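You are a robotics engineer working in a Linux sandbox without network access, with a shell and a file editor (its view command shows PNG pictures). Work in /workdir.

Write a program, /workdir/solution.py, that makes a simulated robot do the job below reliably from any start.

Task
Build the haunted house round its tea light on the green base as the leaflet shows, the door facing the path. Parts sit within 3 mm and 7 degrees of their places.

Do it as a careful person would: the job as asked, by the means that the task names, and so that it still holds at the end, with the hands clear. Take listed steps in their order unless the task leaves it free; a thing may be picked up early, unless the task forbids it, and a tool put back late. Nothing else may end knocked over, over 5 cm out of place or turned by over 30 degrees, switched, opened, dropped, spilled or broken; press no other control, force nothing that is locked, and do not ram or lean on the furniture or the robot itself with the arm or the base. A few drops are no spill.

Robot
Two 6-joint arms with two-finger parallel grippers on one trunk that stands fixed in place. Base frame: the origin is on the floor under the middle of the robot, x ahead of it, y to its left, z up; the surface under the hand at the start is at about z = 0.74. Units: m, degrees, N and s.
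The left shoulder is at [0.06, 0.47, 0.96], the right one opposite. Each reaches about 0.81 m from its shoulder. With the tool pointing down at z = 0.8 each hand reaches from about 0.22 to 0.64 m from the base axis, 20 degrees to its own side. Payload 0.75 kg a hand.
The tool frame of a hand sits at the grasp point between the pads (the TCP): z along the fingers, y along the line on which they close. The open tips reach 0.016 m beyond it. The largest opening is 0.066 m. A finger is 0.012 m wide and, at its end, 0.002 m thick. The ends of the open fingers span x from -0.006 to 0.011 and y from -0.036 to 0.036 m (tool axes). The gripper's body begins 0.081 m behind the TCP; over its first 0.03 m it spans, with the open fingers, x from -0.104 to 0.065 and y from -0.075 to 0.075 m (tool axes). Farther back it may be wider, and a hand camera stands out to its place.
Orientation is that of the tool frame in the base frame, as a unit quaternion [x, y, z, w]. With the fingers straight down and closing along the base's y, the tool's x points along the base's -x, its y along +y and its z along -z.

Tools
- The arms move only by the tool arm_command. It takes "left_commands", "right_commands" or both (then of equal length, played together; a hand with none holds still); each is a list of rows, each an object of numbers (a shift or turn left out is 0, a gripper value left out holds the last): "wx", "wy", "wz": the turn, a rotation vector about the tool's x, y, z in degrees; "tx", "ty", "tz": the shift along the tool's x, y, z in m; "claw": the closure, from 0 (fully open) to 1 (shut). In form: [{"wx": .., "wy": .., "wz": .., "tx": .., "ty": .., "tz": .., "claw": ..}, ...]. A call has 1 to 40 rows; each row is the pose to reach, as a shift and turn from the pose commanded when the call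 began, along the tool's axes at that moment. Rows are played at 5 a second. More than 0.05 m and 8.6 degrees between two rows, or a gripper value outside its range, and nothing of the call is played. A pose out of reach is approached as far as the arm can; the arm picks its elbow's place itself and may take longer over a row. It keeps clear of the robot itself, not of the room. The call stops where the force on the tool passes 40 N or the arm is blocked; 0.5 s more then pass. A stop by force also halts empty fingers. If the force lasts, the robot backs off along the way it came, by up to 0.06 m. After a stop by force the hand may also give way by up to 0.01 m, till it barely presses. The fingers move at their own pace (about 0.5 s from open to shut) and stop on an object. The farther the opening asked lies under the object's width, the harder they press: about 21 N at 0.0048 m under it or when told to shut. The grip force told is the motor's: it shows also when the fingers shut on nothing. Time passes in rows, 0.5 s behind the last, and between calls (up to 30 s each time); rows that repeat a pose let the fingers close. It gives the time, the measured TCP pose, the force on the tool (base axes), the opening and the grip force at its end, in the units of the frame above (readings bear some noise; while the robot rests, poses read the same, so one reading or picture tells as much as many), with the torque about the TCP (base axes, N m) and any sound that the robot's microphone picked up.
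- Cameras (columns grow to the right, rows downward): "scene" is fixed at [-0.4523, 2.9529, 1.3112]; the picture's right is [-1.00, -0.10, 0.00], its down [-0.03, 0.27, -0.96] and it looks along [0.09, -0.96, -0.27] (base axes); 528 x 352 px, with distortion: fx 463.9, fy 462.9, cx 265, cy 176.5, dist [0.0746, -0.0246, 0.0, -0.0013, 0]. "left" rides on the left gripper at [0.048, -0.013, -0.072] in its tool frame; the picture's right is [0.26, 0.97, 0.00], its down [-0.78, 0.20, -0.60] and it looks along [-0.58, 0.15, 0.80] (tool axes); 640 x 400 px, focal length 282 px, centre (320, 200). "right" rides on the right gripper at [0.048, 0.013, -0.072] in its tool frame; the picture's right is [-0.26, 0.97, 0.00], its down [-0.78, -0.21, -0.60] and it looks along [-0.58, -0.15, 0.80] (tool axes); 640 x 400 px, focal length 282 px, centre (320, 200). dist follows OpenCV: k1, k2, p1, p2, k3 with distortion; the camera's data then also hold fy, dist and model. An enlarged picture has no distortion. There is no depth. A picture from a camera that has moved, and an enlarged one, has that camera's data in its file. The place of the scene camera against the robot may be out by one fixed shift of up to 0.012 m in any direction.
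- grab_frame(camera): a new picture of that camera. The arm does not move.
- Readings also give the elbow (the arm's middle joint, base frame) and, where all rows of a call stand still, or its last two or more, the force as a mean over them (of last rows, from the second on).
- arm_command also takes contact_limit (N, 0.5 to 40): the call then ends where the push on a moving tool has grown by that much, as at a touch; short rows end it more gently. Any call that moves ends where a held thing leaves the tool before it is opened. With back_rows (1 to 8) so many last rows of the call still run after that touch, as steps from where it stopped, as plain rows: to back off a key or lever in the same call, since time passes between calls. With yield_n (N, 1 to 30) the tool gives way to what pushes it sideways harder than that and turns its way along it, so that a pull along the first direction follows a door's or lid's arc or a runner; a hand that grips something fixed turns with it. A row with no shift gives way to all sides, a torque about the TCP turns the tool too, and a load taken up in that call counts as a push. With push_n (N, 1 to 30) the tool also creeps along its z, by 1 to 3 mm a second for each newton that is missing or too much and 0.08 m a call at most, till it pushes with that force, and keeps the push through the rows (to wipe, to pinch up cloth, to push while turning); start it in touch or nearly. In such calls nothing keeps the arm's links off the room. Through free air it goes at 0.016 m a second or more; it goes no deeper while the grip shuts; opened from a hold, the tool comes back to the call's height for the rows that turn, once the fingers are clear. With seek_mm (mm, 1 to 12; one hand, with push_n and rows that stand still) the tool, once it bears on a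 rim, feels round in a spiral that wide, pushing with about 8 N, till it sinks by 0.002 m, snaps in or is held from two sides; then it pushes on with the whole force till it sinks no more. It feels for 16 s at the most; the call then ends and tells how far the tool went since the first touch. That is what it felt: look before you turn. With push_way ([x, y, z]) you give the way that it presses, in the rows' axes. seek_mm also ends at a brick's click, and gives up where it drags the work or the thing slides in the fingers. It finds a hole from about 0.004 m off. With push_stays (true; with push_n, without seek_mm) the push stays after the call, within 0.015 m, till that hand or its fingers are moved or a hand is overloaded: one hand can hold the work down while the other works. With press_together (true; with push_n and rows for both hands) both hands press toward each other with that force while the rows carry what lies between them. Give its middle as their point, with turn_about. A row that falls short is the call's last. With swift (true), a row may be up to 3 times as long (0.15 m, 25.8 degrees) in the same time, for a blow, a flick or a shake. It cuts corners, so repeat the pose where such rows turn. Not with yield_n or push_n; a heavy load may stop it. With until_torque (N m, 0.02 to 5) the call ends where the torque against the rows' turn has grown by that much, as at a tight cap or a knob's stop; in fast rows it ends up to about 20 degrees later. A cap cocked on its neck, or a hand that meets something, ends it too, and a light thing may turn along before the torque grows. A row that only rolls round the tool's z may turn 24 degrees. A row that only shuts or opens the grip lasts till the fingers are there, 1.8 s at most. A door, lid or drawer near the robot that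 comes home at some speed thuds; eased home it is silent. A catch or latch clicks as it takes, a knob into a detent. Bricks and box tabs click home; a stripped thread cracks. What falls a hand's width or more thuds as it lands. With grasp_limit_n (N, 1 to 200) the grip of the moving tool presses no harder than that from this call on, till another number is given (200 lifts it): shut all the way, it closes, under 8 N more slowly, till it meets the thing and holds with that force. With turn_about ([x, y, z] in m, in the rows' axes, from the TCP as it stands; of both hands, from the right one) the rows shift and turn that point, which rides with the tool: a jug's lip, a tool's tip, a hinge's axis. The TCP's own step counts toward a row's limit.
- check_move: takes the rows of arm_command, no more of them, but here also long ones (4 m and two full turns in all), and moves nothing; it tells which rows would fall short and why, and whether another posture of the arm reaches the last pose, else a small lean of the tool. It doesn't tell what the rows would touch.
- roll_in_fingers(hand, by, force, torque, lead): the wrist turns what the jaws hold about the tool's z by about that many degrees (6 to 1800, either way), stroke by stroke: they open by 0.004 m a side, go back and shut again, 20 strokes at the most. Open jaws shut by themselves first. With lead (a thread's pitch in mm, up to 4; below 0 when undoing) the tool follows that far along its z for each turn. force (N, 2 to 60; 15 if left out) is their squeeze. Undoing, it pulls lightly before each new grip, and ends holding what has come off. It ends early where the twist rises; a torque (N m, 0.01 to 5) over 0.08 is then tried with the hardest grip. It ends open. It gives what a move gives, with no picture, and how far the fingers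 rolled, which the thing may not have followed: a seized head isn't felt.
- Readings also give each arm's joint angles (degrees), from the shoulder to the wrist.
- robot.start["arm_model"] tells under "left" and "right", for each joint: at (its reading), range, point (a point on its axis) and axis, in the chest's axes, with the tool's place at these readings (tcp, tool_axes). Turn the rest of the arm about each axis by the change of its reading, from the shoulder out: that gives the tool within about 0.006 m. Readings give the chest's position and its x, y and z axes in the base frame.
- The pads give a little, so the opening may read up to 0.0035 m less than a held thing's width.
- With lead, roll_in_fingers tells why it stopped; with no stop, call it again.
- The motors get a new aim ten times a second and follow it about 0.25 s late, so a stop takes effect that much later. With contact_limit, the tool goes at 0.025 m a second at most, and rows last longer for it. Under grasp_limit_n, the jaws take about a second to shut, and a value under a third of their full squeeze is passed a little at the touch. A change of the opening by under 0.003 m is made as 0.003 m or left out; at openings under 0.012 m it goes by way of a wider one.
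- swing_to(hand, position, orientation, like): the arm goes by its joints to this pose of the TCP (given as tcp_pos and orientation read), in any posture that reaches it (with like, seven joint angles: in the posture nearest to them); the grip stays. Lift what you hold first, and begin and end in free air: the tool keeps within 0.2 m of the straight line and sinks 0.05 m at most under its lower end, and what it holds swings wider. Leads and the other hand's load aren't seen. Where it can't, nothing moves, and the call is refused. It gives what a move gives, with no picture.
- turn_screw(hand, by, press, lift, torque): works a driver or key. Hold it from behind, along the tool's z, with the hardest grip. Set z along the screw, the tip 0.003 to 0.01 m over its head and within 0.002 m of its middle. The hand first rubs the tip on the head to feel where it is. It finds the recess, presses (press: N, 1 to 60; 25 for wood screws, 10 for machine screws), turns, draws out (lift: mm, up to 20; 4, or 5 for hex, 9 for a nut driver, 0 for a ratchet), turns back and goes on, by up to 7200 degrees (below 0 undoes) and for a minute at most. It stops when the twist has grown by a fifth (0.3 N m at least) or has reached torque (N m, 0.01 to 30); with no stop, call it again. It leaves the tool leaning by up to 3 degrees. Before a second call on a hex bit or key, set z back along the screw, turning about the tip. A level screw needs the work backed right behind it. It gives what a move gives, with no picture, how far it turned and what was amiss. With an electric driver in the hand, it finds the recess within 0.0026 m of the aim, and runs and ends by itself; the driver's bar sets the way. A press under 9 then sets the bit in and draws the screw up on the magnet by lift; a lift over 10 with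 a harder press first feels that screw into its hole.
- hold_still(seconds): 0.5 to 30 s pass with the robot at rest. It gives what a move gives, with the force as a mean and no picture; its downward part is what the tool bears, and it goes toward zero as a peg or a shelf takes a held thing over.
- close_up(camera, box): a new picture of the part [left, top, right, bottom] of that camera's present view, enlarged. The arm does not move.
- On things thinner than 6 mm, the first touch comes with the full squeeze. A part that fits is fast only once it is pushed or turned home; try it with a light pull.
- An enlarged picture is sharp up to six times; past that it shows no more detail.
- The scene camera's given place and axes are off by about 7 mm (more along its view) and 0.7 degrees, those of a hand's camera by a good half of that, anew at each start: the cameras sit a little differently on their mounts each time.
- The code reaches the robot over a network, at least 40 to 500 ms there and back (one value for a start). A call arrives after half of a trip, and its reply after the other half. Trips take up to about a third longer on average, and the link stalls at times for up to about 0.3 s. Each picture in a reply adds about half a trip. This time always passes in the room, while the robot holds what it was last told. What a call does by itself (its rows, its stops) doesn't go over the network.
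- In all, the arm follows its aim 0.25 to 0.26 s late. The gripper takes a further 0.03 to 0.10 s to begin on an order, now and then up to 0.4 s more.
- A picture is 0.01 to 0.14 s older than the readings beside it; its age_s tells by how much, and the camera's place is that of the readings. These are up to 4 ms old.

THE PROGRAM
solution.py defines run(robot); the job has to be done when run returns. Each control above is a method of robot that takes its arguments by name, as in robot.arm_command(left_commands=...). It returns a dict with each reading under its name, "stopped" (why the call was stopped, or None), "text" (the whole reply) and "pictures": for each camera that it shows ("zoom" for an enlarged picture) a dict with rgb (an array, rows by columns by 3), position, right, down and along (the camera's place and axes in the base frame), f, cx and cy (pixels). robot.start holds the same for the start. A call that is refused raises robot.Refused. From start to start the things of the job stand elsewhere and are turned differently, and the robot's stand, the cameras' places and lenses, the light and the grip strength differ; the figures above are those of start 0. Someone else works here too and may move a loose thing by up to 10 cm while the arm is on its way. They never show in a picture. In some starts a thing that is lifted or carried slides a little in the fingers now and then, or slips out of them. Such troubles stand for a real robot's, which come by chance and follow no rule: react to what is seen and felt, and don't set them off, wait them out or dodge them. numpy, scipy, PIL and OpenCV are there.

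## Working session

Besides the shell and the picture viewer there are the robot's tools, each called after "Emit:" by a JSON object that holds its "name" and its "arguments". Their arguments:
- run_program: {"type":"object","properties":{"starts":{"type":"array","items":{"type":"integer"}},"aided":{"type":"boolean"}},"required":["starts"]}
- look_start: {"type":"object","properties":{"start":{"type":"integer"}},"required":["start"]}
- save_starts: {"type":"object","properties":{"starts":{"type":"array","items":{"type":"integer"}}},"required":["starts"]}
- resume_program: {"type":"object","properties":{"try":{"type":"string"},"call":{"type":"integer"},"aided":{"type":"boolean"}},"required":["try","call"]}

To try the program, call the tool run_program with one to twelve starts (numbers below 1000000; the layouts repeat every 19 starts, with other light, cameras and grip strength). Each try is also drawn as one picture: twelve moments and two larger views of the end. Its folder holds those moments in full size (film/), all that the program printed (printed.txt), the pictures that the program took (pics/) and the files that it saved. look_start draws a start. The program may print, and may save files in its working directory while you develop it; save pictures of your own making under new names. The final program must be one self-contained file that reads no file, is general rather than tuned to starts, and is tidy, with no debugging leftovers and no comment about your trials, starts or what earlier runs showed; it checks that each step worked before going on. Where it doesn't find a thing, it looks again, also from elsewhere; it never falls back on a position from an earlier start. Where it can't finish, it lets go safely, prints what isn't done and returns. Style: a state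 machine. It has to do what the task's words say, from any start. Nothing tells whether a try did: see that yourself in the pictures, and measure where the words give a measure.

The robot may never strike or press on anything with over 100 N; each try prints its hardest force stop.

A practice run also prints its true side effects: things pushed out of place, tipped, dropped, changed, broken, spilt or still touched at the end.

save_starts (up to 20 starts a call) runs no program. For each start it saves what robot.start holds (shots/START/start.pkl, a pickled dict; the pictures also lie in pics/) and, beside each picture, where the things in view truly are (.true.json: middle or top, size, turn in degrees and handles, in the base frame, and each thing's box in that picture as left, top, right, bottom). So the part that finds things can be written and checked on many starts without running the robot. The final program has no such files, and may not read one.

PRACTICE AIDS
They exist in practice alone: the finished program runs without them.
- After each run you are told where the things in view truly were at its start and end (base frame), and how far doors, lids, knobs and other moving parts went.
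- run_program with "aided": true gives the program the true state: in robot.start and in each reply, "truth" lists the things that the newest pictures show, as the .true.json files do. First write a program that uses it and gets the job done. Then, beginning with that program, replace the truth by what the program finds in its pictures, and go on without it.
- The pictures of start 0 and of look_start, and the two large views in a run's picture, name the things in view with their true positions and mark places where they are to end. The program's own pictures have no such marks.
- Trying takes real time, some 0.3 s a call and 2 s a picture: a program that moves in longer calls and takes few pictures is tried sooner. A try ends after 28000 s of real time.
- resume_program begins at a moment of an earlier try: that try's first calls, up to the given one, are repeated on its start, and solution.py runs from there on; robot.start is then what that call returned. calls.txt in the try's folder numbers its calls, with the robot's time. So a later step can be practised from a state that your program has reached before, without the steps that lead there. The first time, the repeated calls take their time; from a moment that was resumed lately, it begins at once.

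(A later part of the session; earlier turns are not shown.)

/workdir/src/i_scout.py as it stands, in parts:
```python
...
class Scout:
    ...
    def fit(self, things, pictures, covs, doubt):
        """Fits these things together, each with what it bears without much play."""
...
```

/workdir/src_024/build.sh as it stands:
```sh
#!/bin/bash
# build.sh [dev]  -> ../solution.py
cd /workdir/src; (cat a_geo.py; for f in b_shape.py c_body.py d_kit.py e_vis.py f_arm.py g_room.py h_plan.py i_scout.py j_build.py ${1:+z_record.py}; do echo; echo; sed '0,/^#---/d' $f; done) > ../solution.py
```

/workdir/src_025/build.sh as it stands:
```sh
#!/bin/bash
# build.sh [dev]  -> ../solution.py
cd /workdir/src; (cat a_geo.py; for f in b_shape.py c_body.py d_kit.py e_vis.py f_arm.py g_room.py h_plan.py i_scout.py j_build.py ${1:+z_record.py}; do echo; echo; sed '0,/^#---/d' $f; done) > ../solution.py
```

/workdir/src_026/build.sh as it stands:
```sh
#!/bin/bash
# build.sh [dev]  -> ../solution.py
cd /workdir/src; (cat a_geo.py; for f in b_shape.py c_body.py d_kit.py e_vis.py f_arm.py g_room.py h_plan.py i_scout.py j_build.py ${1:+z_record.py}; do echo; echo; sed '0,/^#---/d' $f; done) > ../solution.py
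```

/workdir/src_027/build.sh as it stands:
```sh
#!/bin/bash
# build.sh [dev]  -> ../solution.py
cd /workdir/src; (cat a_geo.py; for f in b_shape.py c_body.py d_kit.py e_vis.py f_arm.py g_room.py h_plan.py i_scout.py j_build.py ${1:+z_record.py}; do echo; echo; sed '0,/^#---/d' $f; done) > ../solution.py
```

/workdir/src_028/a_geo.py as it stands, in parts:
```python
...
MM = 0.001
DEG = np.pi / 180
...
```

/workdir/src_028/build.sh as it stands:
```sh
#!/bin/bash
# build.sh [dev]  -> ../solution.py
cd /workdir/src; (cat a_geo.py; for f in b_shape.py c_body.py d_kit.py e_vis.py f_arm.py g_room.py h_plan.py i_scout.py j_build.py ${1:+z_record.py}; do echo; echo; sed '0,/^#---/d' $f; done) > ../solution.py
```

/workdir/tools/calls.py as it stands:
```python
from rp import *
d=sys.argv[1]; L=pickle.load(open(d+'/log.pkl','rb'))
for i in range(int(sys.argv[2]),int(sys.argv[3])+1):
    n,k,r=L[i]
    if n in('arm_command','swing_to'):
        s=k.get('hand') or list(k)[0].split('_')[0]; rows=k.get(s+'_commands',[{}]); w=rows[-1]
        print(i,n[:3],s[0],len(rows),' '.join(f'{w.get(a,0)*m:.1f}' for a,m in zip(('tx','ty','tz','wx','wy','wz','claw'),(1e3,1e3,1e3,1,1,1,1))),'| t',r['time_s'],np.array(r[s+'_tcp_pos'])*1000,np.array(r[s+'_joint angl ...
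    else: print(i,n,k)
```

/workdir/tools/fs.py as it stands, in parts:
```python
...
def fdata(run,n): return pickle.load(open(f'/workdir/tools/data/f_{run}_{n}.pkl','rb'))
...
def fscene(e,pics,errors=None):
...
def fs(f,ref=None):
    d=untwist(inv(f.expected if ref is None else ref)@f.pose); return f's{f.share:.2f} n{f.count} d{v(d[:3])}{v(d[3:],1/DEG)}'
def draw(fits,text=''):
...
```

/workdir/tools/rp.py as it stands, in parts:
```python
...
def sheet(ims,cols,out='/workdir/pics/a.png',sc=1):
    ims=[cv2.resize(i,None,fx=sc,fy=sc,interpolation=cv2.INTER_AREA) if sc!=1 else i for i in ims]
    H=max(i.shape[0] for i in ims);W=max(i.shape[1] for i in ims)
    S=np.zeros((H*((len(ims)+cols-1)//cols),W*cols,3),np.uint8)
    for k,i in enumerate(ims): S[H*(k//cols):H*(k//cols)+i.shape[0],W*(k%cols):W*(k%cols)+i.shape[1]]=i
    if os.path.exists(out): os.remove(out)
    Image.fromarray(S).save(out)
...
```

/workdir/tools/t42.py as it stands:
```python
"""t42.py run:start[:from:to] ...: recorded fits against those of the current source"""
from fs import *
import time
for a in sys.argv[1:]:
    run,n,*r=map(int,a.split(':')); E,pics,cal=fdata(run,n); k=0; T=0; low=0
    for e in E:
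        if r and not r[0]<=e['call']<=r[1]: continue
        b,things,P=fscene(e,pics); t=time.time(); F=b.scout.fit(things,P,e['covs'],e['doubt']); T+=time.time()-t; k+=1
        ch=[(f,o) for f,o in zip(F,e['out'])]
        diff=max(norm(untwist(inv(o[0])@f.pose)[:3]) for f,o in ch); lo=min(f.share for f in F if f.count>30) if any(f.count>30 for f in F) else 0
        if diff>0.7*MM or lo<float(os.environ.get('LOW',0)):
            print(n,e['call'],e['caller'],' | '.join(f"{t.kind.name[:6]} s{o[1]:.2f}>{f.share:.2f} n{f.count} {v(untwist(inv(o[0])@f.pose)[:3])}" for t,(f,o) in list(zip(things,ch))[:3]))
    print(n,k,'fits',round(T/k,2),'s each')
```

```bash
cd /workdir/runs; n=$(grep -n "held thing left" 028_start118/trace.txt | head -1 | cut -d: -f1); sed -n "$((n+43)),$((n+60))p" 028_start118/trace.txt | cut -c1-200; cd ../tools; python calls.py ../runs/028_start118 452 468 | cut -c1-200; grep -n "chimney was not" -B14 -A6 ../runs/028_start118/trace.txt | cut -c1-200; grep -n "base is not where" -B22 -A12 ../runs/028_start118/trace.txt | cut -c1-200
```

```text
 462 == recover t=754 cpu=123
 466 == choose t=760 cpu=123
 466 == approach t=760 cpu=123 roof left cost 0.16 tilt 40 w 20+11 at [324.9 446.2 740.9] 9 to [382.8 99.0 864.7]
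 468    fit roof: s0.94 n270 d[1.7 -0.6 0.2][0.0 -0.1 -0.1]
 468    refit roof True [326.6 445.8 741.1] 9.0 lean 0.4
 468 == grasp t=762 cpu=123
 472    homed [1.21 0.00 0.17] in 0
 475    homed [0.55 -0.75 -0.40] in 3
 476 == carry t=772 cpu=123 width 18.9
 478 == aim t=782 cpu=124 width 18.9
 480    fit roof: s0.96 n395 d[0.3 0.1 -0.5][0.3 -0.3 -0.1]
 480    fit upper storey: s0.93 n331 d[1.3 -0.1 0.4][-0.0 -0.1 -0.2]
 480 == insert t=782 cpu=124
 488    lower e6 left 0.6 n7 [0.0 0.2 8.2]0.3 [0.8 -0.5 4.2]1.3 [-0.1 0.3 1.7]0.7 [0.0 0.3 0.0]1.3 [-0.4 0.6 -0.8]1.1 [-0.0 0.2 -2.4]1.4 [0.2 -0.0 -5.4]1.6
 488 == release t=790 cpu=124
 491 == check t=794 cpu=124
 493    fit upper storey: s0.90 n371 d[-0.9 0.3 -0.9][0.1 -0.0 0.2]
 493    fit upper storey: s0.74 n365 d[0.5 0.1 -0.4][-0.1 0.1 0.1]
452 arm l 16 -370.1 103.8 -3.2 -29.7 0.8 72.7 0.0 | t 743.5 [339.1 446.1 798.8] [  3.5  18.6 123.1   2.4  55.2   7.1] F [0.3 0.1 1.7] w 0.0661 0.1  
453 close_up {'camera': 'left', 'box': [62, 0, 554, 308]}
454 arm l 1 0.0 0.0 0.0 0.0 0.0 0.0 0.5 | t 744.8 [338.  446.8 797.2] [  3.4  18.6 123.5   2.4  54.7   6.9] F [ 1.2 -0.1  1.4] w 0.0311 0.0  
455 arm l 6 -0.3 -1.9 -33.7 0.3 -2.8 -0.3 0.0 | t 746.6 [341.1 446.6 819.9] [  3.3  15.  122.8   2.4  58.1   7.2] F [-0.8  0.8 -2.3] w 0.0311 0.1  
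456 arm l 4 5.9 0.3 17.7 -0.9 2.6 0.4 0.0 | t 748.0 [339.2 446.5 815.7] [  3.5  15.7 123.    2.2  57.8   7.4] F [0.4 0.  2.4] w 0.0311 0.0  
457 arm l 5 -5.8 -0.5 19.1 0.1 0.0 0.4 0.0 | t 749.6 [339.3 445.6 795.9] [  3.7  19.  123.2   2.2  54.6   7.2] F [ 0.9 -0.3  1.4] w 0.0311 0.1  
458 arm l 3 -8.0 -0.5 7.9 0.0 0.0 0.0 0.0 | t 750.8 [337.6 445.7 784.1] [  3.7  21.2 123.1   2.2  53.3   7. ] F [-2.9  0.5  1.8] w 0.0311 0.1  
459 arm l 2 3.9 0.5 8.2 0.0 0.0 0.0 0.0 | t 751.8 [339.6 445.8 779.3] [  3.7  21.7 123.4   2.2  51.6   7. ] F [1.3 0.5 2.3] w 0.0311 0.1  
460 arm l 1 1.6 0.2 0.5 0.0 0.0 0.0 0.0 | t 752.5 [337.5 446.1 778.6] [  3.7  21.7 123.7   2.2  51.5   7. ] F [ 0.7 -0.4  2.1] w 0.0311 0.1  
461 arm l 1 0.0 0.0 0.0 0.0 0.0 0.0 1.0 | t 753.4 [337.  446.2 778.8] [  3.6  21.7 123.8   2.3  51.5   6.9] F [-1.   0.3  4.6] w 0.0189 28.6 stopped in row 1 (left hand): the force  
462 swi l 1 0.0 0.0 0.0 0.0 0.0 0.0 0.0 | t 754.2 [337.2 446.1 778.9] [  3.7  21.6 123.8   2.2  51.6   7. ] F [-0.4  0.9 -0.7] w 0.0203 0.9  
463 arm l 7 9.1 0.1 -46.2 0.1 -1.2 -0.4 0.0 | t 756.4 [340.  446.1 822.7] [  3.6  14.5 122.9   2.2  58.6   7.3] F [ 0.3  0.1 -2.4] w 0.0199 0.0  
464 arm l 1 0.0 0.0 0.0 0.0 0.0 0.0 0.0 | t 757.4 [340.4 446.5 822.9] [  3.6  14.5 122.9   2.   58.6   7.5] F [-0.8 -0.3 -2. ] w 0.0655 0.1  
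465 arm r 5 -6.2 -17.5 -14.5 -0.1 -0.3 0.4 0.0 | t 759.0 [ 165.   -74.7 1057.8] [ 97.4  -1.1 107.1 -55.8  70.1  28.9] F [ 0.1 -0.3 -4. ] w 0.0661 0.0  
466 arm r 1 0.0 0.0 0.0 0.0 0.0 0.0 0.0 | t 759.8 [ 165.   -74.6 1058.2] [ 97.4  -1.1 107.1 -55.8  70.1  28.9] F [-0.2 -1.  -3. ] w 0.0661 0.2  
467 arm l 6 -4.8 1.9 36.6 0.4 22.2 0.0 0.0 | t 761.9 [339.9 447.9 794. ] [  1.7  31.4 108.9   4.1  76.2   4.7] F [-4.  -0.1  1.3] w 0.0655 0.1  
468 grab_frame {'camera': 'left'}
334- 493    fit upper storey: s0.74 n365 d[0.5 0.1 -0.4][-0.1 0.1 0.1]
335- 493    fit roof: s0.55 n520 d[0.1 -0.1 1.4][0.1 0.9 -0.4]
336- 493    gauge 01
337- 495    fit upper storey: s0.90 n505 d[-0.1 0.0 -0.1][0.0 -0.0 -0.0]
338- 495    fit upper storey: s0.66 n502 d[0.0 0.0 0.7][0.0 -0.2 -0.2]
339- 495    fit roof: s0.86 n833 d[0.6 -0.2 0.9][0.0 -0.0 -0.2]
340- 495    gauge 11
341- 495 == choose t=798 cpu=124
342- 495 == approach t=798 cpu=124 chimney right cost 1.05 tilt 40 w 15+5 at [393.8 -201.7 746.2] -79 to [381.3 72.9 890.0]
343- 498    fit chimney: s0.91 n94 d[0.3 0.1 -0.7][0.5 0.6 0.3]
344- 498    refit chimney True [393.7 -200.9 745.8] -75.5 lean 86.1
345- 498 == grasp t=805 cpu=125
346- 503    homed [-0.82 -0.03 0.31] in 2
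347- 504    homed [5.53 4.19 12.64] in 1
348: 505 SETBACK the chimney was not gripped well
349- 505 == recover t=813 cpu=125
350- 509 == choose t=819 cpu=125
351- 509 == approach t=819 cpu=125 chimney right cost 1.24 tilt 60 w 15+5 at [393.7 -200.9 745.8] -75 to [381.3 72.9 890.0]
352- 511    fit chimney: s0.42 n93 d[-0.5 1.4 1.5][3.1 -0.2 -0.2]
353- 511    refit chimney True [395.3 -203.9 745.8] -75.1 lean 86.0
354- 511 == grasp t=821 cpu=125
418- 605    fit post holder: s0.80 n359 d[0.2 -0.9 0.7][-0.2 -0.0 -0.5]
419- 605    refit post holder True [445.5 -116.0 740.7] -64.1 lean 0.2
420- 605 == grasp t=974 cpu=132
421- 609    homed [-0.40 0.70 -1.73] in 0
422- 611    homed [-0.25 0.22 -0.33] in 2
423- 612 == carry t=985 cpu=132 width 7.3
424- 615 == aim t=997 cpu=133 width 7.3
425- 617    fit tree: s0.72 n174 d[-0.1 0.4 -0.9][0.8 0.8 0.2]
426- 617    fit base: s0.81 n960 d[-1.6 0.1 -1.8][-0.0 -0.0 0.4]
427- 617    slid s0.77 n154 d[0.8 0.5 -1.6][0.7 0.9 0.1]
428- 617    fit tree: s0.71 n156 d[0.2 -0.0 0.5][-0.2 -0.6 0.2]
429- 617    fit base: s0.60 n919 d[-0.6 0.7 -0.9][-0.4 -0.1 1.5]
430- 620    fit tree: s0.67 n160 d[-2.9 -1.2 0.9][0.2 0.6 0.5]
431- 620    fit base: s0.76 n710 d[-1.3 0.3 -1.7][-0.0 0.0 0.4]
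432- 620    slid s0.73 n146 d[-1.4 -1.1 -1.0][-0.1 0.5 0.1]
433- 620    fit tree: s0.75 n152 d[-0.8 -0.0 0.8][0.2 -0.2 0.3]
434- 620    fit base: s0.49 n692 d[-0.0 0.6 -0.3][-1.4 0.1 0.6]
435- 623    fit tree: s0.65 n143 d[-1.2 -0.6 0.9][-1.3 -1.0 1.2]
436- 623    fit base: s0.64 n628 d[-2.7 -1.9 0.7][-0.5 0.1 0.4]
437- 623    slid s0.78 n135 d[-0.8 -0.5 0.8][-0.7 1.0 0.2]
438- 623    fit tree: s0.68 n135 d[-0.4 0.1 0.7][-0.9 -0.5 1.5]
439- 623    fit base: s0.51 n631 d[-0.7 0.2 0.0][-1.2 0.3 1.0]
440: 624 SETBACK the base is not where it was
441- 624 == search t=1016 cpu=142
442- 624    try_seats base False
443- 625    cand base [364 100 740] l0 s0.79 w5.2 t0.92
444- 627       match l1 s0.85 n732 w8.0 t0.94
445- 627    confirm base True [363.4 98.3 740.6] -93 l1
446- 627 == choose t=1020 cpu=144
447- 627 == carry t=1020 cpu=144 width 7.3
448- 630 == aim t=1028 cpu=145 width 7.3
449- 632    fit tree: s0.69 n163 d[2.2 1.8 1.2][1.8 -2.8 0.1]
450- 632    fit base: s0.95 n652 d[-2.4 -0.5 0.6][-0.1 0.0 0.0]
451- 632    slid s0.87 n155 d[-2.7 1.8 0.2][1.1 2.6 0.4]
452- 632    fit tree: s0.81 n159 d[-1.1 -0.0 1.5][0.5 -1.0 0.1]
```

```bash
cd /workdir/src; ./build.sh dev; cd ../tools; export OMP_NUM_THREADS=1; cat dry.py | head -60; ls data/f_*; LOW=0.66 python t42.py 28:113 28:119| tail -40
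```

```text
"""the whole state machine on a true room with a perfect arm and no vision: tests ways"""
from sim import *
import j_build as J, f_arm
from j_build import *
def dry(n):
    room=room_of(n)
    class R: start=pickle.load(open(f'/workdir/shots/{n}/start.pkl','rb')); Refused=KeyError
    b=Builder(R); b.room=room; b.planner=Planner(room); b.scout=Scout(room,b.planner); b.calibration.views=[1]; st=dict(calls=0,noway=0,rot=0,mingap=1)
    def travel(s,route,pace=.04,opening=None):
        st['calls']+=1; st['rot']+=np.abs(np.diff(np.r_[[s.q],route],axis=0)).max(1).sum(); s.q=np.array(route[-1])
        P,r=s.chain.body(s.q,s.balls()); st['mingap']=min(st['mingap'],room.gaps(P,r,[room.other(s)],False))
    def grip(s,o): s.width=o or b.move.width; s.opening=s.width
    def to(s,tip,goal,*a): s.q=s.chain.joints(shift(goal-apply(s.pose,tip))@s.pose); return 0
    Arm.travel,Arm.grip,Arm.home_in,Arm.lower,Arm.relax=travel,grip,to,to,lambda s:0
    Scout.look=lambda *a:None; Scout.refit=lambda *a:True; Scout.recheck=lambda *a:True; Scout.gauge=lambda s,parts,p:[(1,0,1)]*len(parts)
    def sight(s,*a):
        m=b.move
        P=np.r_[m.thing.points()]; st.setdefault('seen',[]).append(room.other(m.arm).view().among(room.solids([m.thing])+[m.arm]).sees(P).mean()); return 1,1
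    Scout.sight=sight
    Builder.inspect=lambda s:s.park
    way=Planner.way
    def w(s,a,g):
        o=way(s,a,g); st['noway']+=not o; return o
    b.planner.way=lambda a,g:w(b.planner,a,g)
    low=b.planner.low_route; st['low']=[]
    def lw(a,s,g):
        t=time.time(); r=low(a,s,g); z=apply(a.chain.tool(np.array([s]+(r or [g])))@a.load.place,a.load.shape.corners)[...,2].min(1)-TABLE
        st['low'].append(f"{a.load.kind.name[:4]}:{'' if r else 'NO '}{z.mean()*1000:.0f}/{z.max()*1000:.0f}/{time.time()-t:.1f}s"); return r
    b.planner.low_route=lw
    if os.environ.get('V'):
        ap=b.approach
        def approach():
            m=b.move; print(f' {time.time()-t0:.0f}s',m.thing.kind.name,m.arm.side,'%.2f'%m.cost,'w%.0f'%(m.width*1000),'tilt %.0f>%.0f'%(tilt(m.pick),tilt(m.seat.pose@m.grip) if m.seat else 0),m.thing.pose[:3,3]*1000,'l%.0f'%(lean_of(m.thing.pose)/DEG),'->',m.seat.pose[:3,3]*1000,'l%.0f'%(lean_of(m.seat.pose)/DEG),flush=True); return ap()
        b.approach=approach
    b.survey=b.choose; t0=time.time(); b.run()
    print(n,'calls',st['calls'],'noway',st['noway'],'rot %.0f'%(st['rot']/DEG),'mingap %.0f'%(st['mingap']*1000),'seen',np.array(st.get('seen',[])).round(1),'%.0fs'%(time.time()-t0),' '.join(st['low']),'site',room.base.pose[:2,3]*1000,flush=True)
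for n in map(int,sys.argv[1:]): dry(n)
data/f_28_114.pkl
data/f_28_117.pkl
data/f_28_118.pkl
data/f_28_119.pkl
data/f_28_123.pklTraceback (most recent call last):
  File "/workdir/tools/t42.py", line 5, in <module>
    run,n,*r=map(int,a.split(':')); E,pics,cal=fdata(run,n); k=0; T=0; low=0
                                               ~~~~~^^^^^^^
  File "/workdir/tools/fs.py", line 5, in fdata
    def fdata(run,n): return pickle.load(open(f'/workdir/tools/data/f_{run}_{n}.pkl','rb'))
                                         ~~~~^^^^^^^^^^^^^^^^^^^^^^^^^^^^^^^^^^^^^^^^^^^^^
FileNotFoundError: [Errno 2] No such file or directory: '/workdir/tools/data/f_28_113.pkl'
```

```bash
cd /workdir/tools; export OMP_NUM_THREADS=1; LOW=0.66 python t42.py 28:119| tail -30; sed -i 's/    Builder.inspect=lambda s:s.park/    def insp(s): s.unsure=False; return s.choose if room.steps_left() else s.park\n    Builder.inspect=insp/' dry.py; python dry.py 3 | cut -c1-200; cd ../runs; grep -n "not seen in the hand" -B26 028_start113/trace.txt | cut -c1-150
```

```text
119 137 gauge base s0.98>0.98 n467 [-0.6 -0.6 1.0] | post s0.76>0.83 n256 [0.7 3.4 -3.8]
119 139 gauge base s0.98>0.98 n875 [0.4 0.3 -0.7] | post s0.61>0.84 n364 [0.5 6.5 -3.1]
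119 173 gauge base s0.95>0.95 n910 [-0.0 -0.0 -0.0] | post s0.45>0.87 n303 [2.3 4.2 -1.7]
119 175 gauge base s0.95>0.96 n1432 [0.1 0.0 0.0] | post s0.56>0.87 n441 [1.6 4.5 0.0]
119 239 gauge base s0.61>0.95 n1245 [-0.1 0.0 -0.2] | post s0.75>0.88 n245 [-2.6 1.0 0.1]
119 241 gauge base s0.69>0.94 n1908 [-0.1 0.0 -0.1] | post s0.69>0.88 n343 [-0.7 -1.6 1.1]
119 410 refit roof s0.34>0.36 n284 [3.9 -3.3 -1.7]
119 412 refit roof s0.28>0.34 n370 [-2.6 -5.4 0.1]
119 427 sight roof s0.74>0.94 n360 [-0.3 0.0 0.1] | upper  s0.93>0.94 n308 [0.4 -0.2 0.7]
119 427 sight roof s0.65>0.94 n360 [-0.3 0.0 0.0] | upper  s0.96>0.96 n299 [0.6 -0.2 2.1]
119 577 sight graves s0.74>0.88 n94 [0.0 0.2 2.0] | base s0.92>0.93 n573 [0.0 0.0 -0.0]
119 577 sight graves s0.69>0.88 n94 [-0.9 0.3 2.1] | base s0.93>0.93 n576 [-0.0 -0.0 -0.1]
119 591 sight graves s0.79>0.92 n70 [0.3 0.3 0.6] | base s0.92>0.92 n533 [0.0 -0.0 0.0]
119 596 sight graves s0.77>0.82 n92 [-0.0 0.2 1.9] | base s0.91>0.92 n577 [-0.0 -0.0 -0.1]
119 614 sight graves s0.75>0.76 n93 [-0.0 0.2 1.6] | base s0.92>0.92 n581 [-0.0 0.0 -0.0]
119 666 gauge base s0.72>0.92 n761 [-0.3 0.1 0.7]
119 666 gauge base s0.66>0.92 n754 [-0.7 0.2 0.8] | tree s0.67>0.84 n226 [-3.5 1.8 1.7]
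119 90 fits 0.23 s each
The house is built.
3 calls 134 noway 1 rot 4482 mingap 37 seen [0.8 0.9 0.9 0.9 0.8 0.8 0.8 0.8 0.8 0.9 0.8 0.7 0.8 0.6 0.5 0.7] 27s tea :37/48/0.3s post:39/46/0.1s post:38/44/0.1s post:39/46/0.1s post:44/65/0.1s wind:5
367- 544    homed [-0.15 0.97 0.74] in 1
368- 546    homed [0.22 -0.78 -0.27] in 2
369- 547 == carry t=881 cpu=114 width 6.9
370- 550 == aim t=888 cpu=114 width 6.9
371- 552    fit gravestone: s0.86 n107 d[0.3 -0.3 -0.2][-0.6 0.1 -0.1]
372- 552    fit base: s0.96 n689 d[0.4 -0.2 0.2][-0.1 0.2 -0.1]
373- 552 == insert t=888 cpu=114
374- 564    lower e10 left -0.0 n11 [-0.8 0.7 8.3]1.7 [-0.1 1.0 4.7]1.2 [0.4 0.5 2.1]1.5 [1.3 0.4 1.4]1.3 [1.2 0.3 1.2]0.2 [-0.0 -0.2 1.0]0.2 [-0.1 -0
375- 564 == release t=899 cpu=114
376- 567 == check t=905 cpu=114
377- 569    fit base: s0.85 n680 d[0.6 -0.1 -0.4][0.6 -0.7 -0.5]
378- 569    fit base: s0.85 n667 d[-0.0 -0.0 -0.4][0.5 -0.7 0.0]
379- 569    fit gravestone: s0.93 n95 d[0.5 0.9 -0.1][-0.2 0.4 0.3]
380- 569    gauge 11
381- 569 == choose t=905 cpu=114
382- 569 == approach t=905 cpu=116 tree right cost 2.58 tilt 49 w 8+11 at [341.9 -156.9 744.1] -103 to hand
383- 572    fit post holder: s0.76 n199 d[-0.7 -0.2 0.6][-0.1 0.1 -0.1]
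384- 572    refit post holder True [331.3 -199.3 740.7] -103.5 lean 0.1
385- 572 == grasp t=914 cpu=117
386- 576    homed [2.01 0.67 1.57] in 0
387- 580    homed [-0.17 -0.58 -0.11] in 4
388- 581 == carry t=926 cpu=117 width 7.6
389- 581 == offer t=926 cpu=117 tree left cost 2.24 tilt 51 w 8+11 at [341.6 -156.0 744.6] -104 to hand
390- 587    fit tree: s0.36 n212 d[0.6 0.0 0.4][-0.1 -0.6 -0.5]
391- 587    slid s0.53 n211 d[-1.7 1.6 -1.8][1.4 1.2 1.2]
392- 587    fit tree: s0.36 n212 d[0.6 0.0 0.4][-0.1 -0.6 -0.5]
393: 587 SETBACK the tree is not seen in the hand
```

```bash
cd /workdir/tools; export OMP_NUM_THREADS=1; grep -n "^ 13[79] \|^ 17[35] " ../runs/028_start119/trace.txt | cut -c1-120; cat > t41.py <<'EOF'
from fs import *
ims=[]
for a in sys.argv[1:]:
    run,n,call=map(int,a.split(':')); E,pics,cal=fdata(run,n); e=[e for e in E if e['call']==call][-1]
    b,things,P=fscene(e,pics); F=b.scout.fit(things,P,e['covs'],e['doubt']); print(a,e['caller'],[fs(f) for f in F])
    for k,p in enumerate(P):
        f=b.scout.fit(things,[p],e['covs'],4*MM); print('   alone',p.call,p.side,(p.q/DEG).round(),[fs(x) for x in f])
    ims+=draw(F,str(n))
sheet(ims,2)
EOF
python t41.py 28:119:137 28:119:173; ls data
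```

```text
90: 137    fit base: s0.94 n723 d[-0.5 -0.2 0.3][-0.1 0.0 -0.0]
91: 137    fit base: s0.98 n455 d[0.8 0.7 -1.2][0.0 0.2 0.0]
92: 137    fit post: s0.76 n263 d[-0.7 -2.9 3.6][-0.2 -0.1 0.0]
93: 137    gauge 10
94: 139    fit base: s0.94 n1242 d[0.0 0.0 0.2][-0.1 0.0 -0.0]
95: 139    fit base: s0.98 n872 d[-0.2 -0.1 0.4][-0.1 -0.1 0.0]
96: 139    fit post: s0.61 n374 d[-0.4 -5.8 3.1][-2.7 -0.1 0.5]
97: 139    gauge 00
117: 173    fit base: s0.93 n1216 d[-0.1 0.1 -0.3][-0.2 0.1 -0.0]
118: 173    fit base: s0.95 n908 d[-0.0 -0.0 -0.4][-0.1 0.1 0.0]
119: 173    fit post: s0.45 n304 d[-1.7 -4.3 1.9][-2.1 0.5 5.2]
120: 173    gauge 00
121: 175    fit base: s0.94 n1874 d[-0.0 0.0 -0.4][-0.2 0.1 -0.0]
122: 175    fit base: s0.95 n1434 d[-0.1 -0.0 -0.4][-0.0 -0.0 0.0]
123: 175    fit post: s0.56 n444 d[-1.3 -4.5 0.4][-3.5 1.1 0.7]
124: 175    gauge 01
28:119:137 gauge ['s0.98 n467 d[0.2 0.1 -0.2][0.1 0.1 -0.0]', 's0.83 n256 d[0.0 0.5 -0.2][0.2 -0.0 0.2]']
   alone 136 right [ 48.  47.  58.  17.  61. -40.] ['s0.96 n93 d[0.1 0.1 -0.0][-0.1 0.0 -0.1]', 's0.77 n119 d[-0.0 -0.1 -0.3][-0.3 0.0 -0.1]']
   alone 137 left [-74. -18. 140.  72.  42.  19.] ['s0.98 n373 d[2.3 1.0 -1.0][0.1 0.1 0.2]', 's0.87 n139 d[1.7 1.9 -1.3][0.8 0.6 0.8]']
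28:119:173 gauge ['s0.95 n910 d[-0.0 -0.0 -0.4][-0.1 0.1 0.0]', 's0.87 n303 d[0.2 0.1 -0.0][0.1 -0.1 0.5]']
   alone 172 right [ 57.  45.  58.   8.  69. -27.] ['s0.92 n253 d[-0.1 -0.1 -0.3][-0.1 -0.0 0.0]', 's0.77 n104 d[0.2 -0.1 0.1][-0.1 -0.1 -0.1]']
   alone 173 left [-74. -27. 136.  37.  46.  14.] ['s0.96 n654 d[2.4 0.4 -0.3][0.1 0.0 0.0]', 's0.88 n204 d[2.5 0.8 -0.2][0.7 0.2 0.6]']
24_38.pkl
24_39.pkl
24_40.pkl
24_42.pkl
24_44.pkl
24_45.pkl
24_46.pkl
24_47.pkl
24_48.pkl
24_49.pkl
26_69.pkl
26_70.pkl
26_71.pkl
26_72.pkl
26_77.pkl
27_104.pkl
f_28_113.pkl
f_28_114.pkl
f_28_117.pkl
f_28_118.pkl
f_28_119.pkl
f_28_123.pkl
fall_0_0.pkl
fall_10_0.pkl
fall_11_0.pkl
fall_1_0.pkl
fall_2_0.pkl
fall_3_0.pkl
fall_4_0.pkl
fall_5_0.pkl
fall_6_0.pkl
fall_7_0.pkl
fall_8_0.pkl
fall_9_0.pkl
```

View /workdir/pics/a.png

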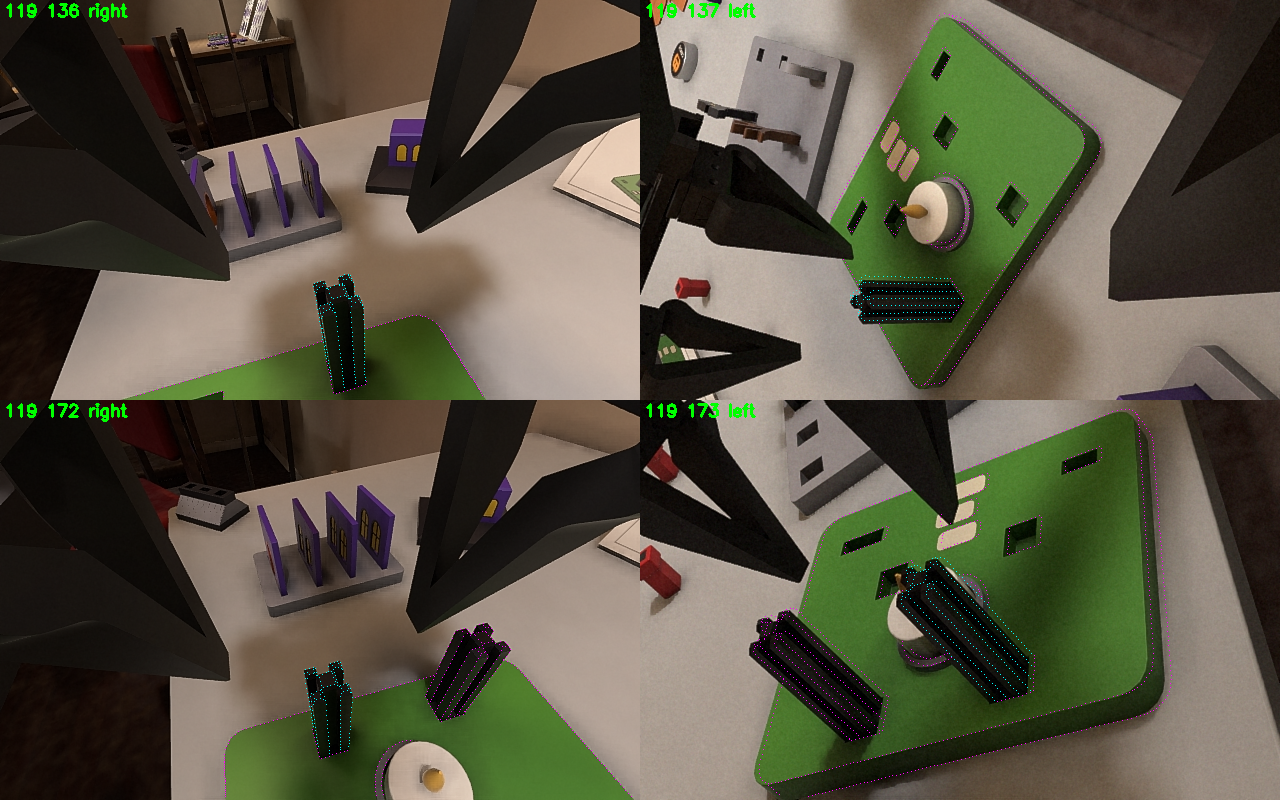

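```bash
cd /workdir/tools; export OMP_NUM_THREADS=1; LOW=0.66 python t42.py 28:113| tail -30; python t41.py 28:113:587; grep -n "not seen in the hand" -B22 ../runs/028_start130/trace.txt | cut -c1-150
```

```text
113 114 sight post s0.55>0.88 n211 [-3.6 0.0 -0.1] | base s0.97>0.97 n557 [0.0 0.0 0.1]
113 130 gauge base s0.97>0.96 n710 [0.0 0.0 -0.0] | post s0.58>0.87 n225 [-2.8 1.7 0.0]
113 165 gauge base s0.75>0.95 n926 [0.0 -0.1 -0.1] | post s0.49>0.82 n254 [-1.1 3.1 -0.6]
113 167 gauge base s0.83>0.95 n1397 [-0.0 -0.1 -0.0] | post s0.58>0.83 n363 [-1.7 3.5 -1.0]
113 186 sight post s0.83>0.86 n209 [0.6 -0.4 -0.9] | base s0.67>0.94 n1020 [0.0 -0.1 -0.2]
113 186 sight post s0.83>0.87 n208 [0.6 -0.4 -0.9] | base s0.67>0.94 n1020 [0.0 -0.1 -0.2]
113 202 gauge base s0.65>0.93 n1143 [0.0 -0.1 -0.2] | post s0.87>0.86 n260 [0.6 -0.5 -0.9]
113 267 gauge base s0.87>0.88 n1203 [0.0 -0.0 -0.0] | window s0.65>0.70 n145 [6.6 -0.4 0.1]
113 427 sight roof s0.38>0.91 n422 [-0.1 -1.6 -8.0] | upper  s0.93>0.94 n356 [-0.5 0.2 1.0]
113 490 sight chimne s0.83>0.91 n91 [-2.5 0.3 1.0] | roof s0.97>0.97 n380 [-2.2 0.9 -0.1]
113 569 gauge base s0.85>0.95 n733 [-0.4 -0.1 0.6]
113 569 gauge base s0.85>0.96 n691 [-0.4 -0.1 0.6] | graves s0.93>0.92 n99 [-0.0 0.2 0.3]
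113 587 sight tree s0.36>0.74 n234 [-1.0 2.2 -0.3]
113 587 sight tree s0.36>0.76 n233 [-1.3 2.2 -0.1]
113 87 fits 0.22 s each
28:113:587 sight ['s0.76 n233 d[-0.7 2.2 0.3][0.1 0.5 -0.3]']
   alone 586 right [ 41.  12. 113.  54.  51.  16.] ['s0.71 n74 d[-0.4 2.0 -0.1][-0.0 0.0 -0.6]']
   alone 587 left [-100.   40.   77.   78.   83.  -79.] ['s0.74 n157 d[0.3 2.9 -0.1][0.1 0.8 -0.2]']
262- 381    fit upper storey: s0.91 n338 d[0.8 0.4 1.8][-0.4 0.0 -0.1]
263- 381    refit upper storey True [622.7 409.7 741.3] 143.6 lean 0.1
264- 381 == grasp t=726 cpu=105
265- 384    homed [0.40 0.18 -0.62] in 0
266- 386    homed [0.33 0.36 -0.76] in 2
267- 387 == carry t=735 cpu=105 width 43.0
268- 389 == aim t=744 cpu=105 width 43.0
269- 391    fit upper storey: s0.55 n504 d[-0.3 -0.3 -0.2][-0.5 -0.1 0.6]
270- 391    fit base: s0.80 n600 d[-2.1 -0.5 -1.1][0.0 0.3 -0.2]
271- 391    slid s0.92 n514 d[0.3 -0.3 3.7][-0.5 -0.0 0.6]
272- 391    fit upper storey: s0.54 n504 d[0.0 0.0 0.1][0.0 -0.1 0.0]
273- 391    fit base: s0.43 n560 d[3.2 -0.6 -1.0][-0.0 -0.6 2.0]
274- 394    fit upper storey: s0.53 n411 d[0.7 0.6 0.7][-0.1 -0.8 -0.2]
275- 394    fit base: s0.93 n612 d[-1.0 -1.9 -3.9][0.0 0.2 -0.1]
276- 394    slid s0.90 n427 d[1.0 2.0 1.2][0.6 -0.1 -0.0]
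277- 394    fit upper storey: s0.59 n421 d[0.0 0.0 0.1][-0.0 -0.1 0.0]
278- 394    fit base: s0.92 n618 d[-0.9 -0.9 -1.1][0.0 0.1 -0.1]
279- 397    fit upper storey: s0.70 n459 d[-0.0 0.2 -0.1][-0.0 -0.1 0.1]
280- 397    fit base: s0.90 n659 d[-7.4 0.6 0.8][-0.1 0.3 0.2]
281- 397    slid s0.91 n470 d[0.6 0.2 3.8][0.0 -0.0 -0.0]
282- 397    fit upper storey: s0.53 n461 d[0.0 0.0 0.1][-0.0 -0.1 0.0]
283- 397    fit base: s0.70 n670 d[-0.8 -0.1 -0.9][-0.1 0.4 0.1]
284: 398 SETBACK the upper storey is not seen in the hand
```

View /workdir/pics/a.png

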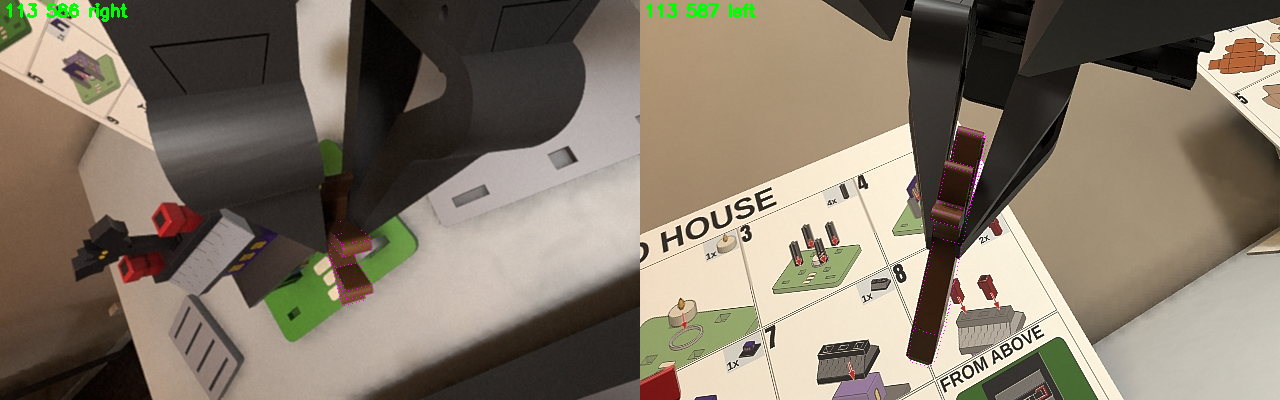

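```bash
cd /workdir; pkill -f fits.py; sleep 1; pkill -f fits.py; sleep 1;  pkill -f "for n in"; cp -r src src_029; src/build.sh dev; ps aux | grep -c fits.py
```

```text
3
```

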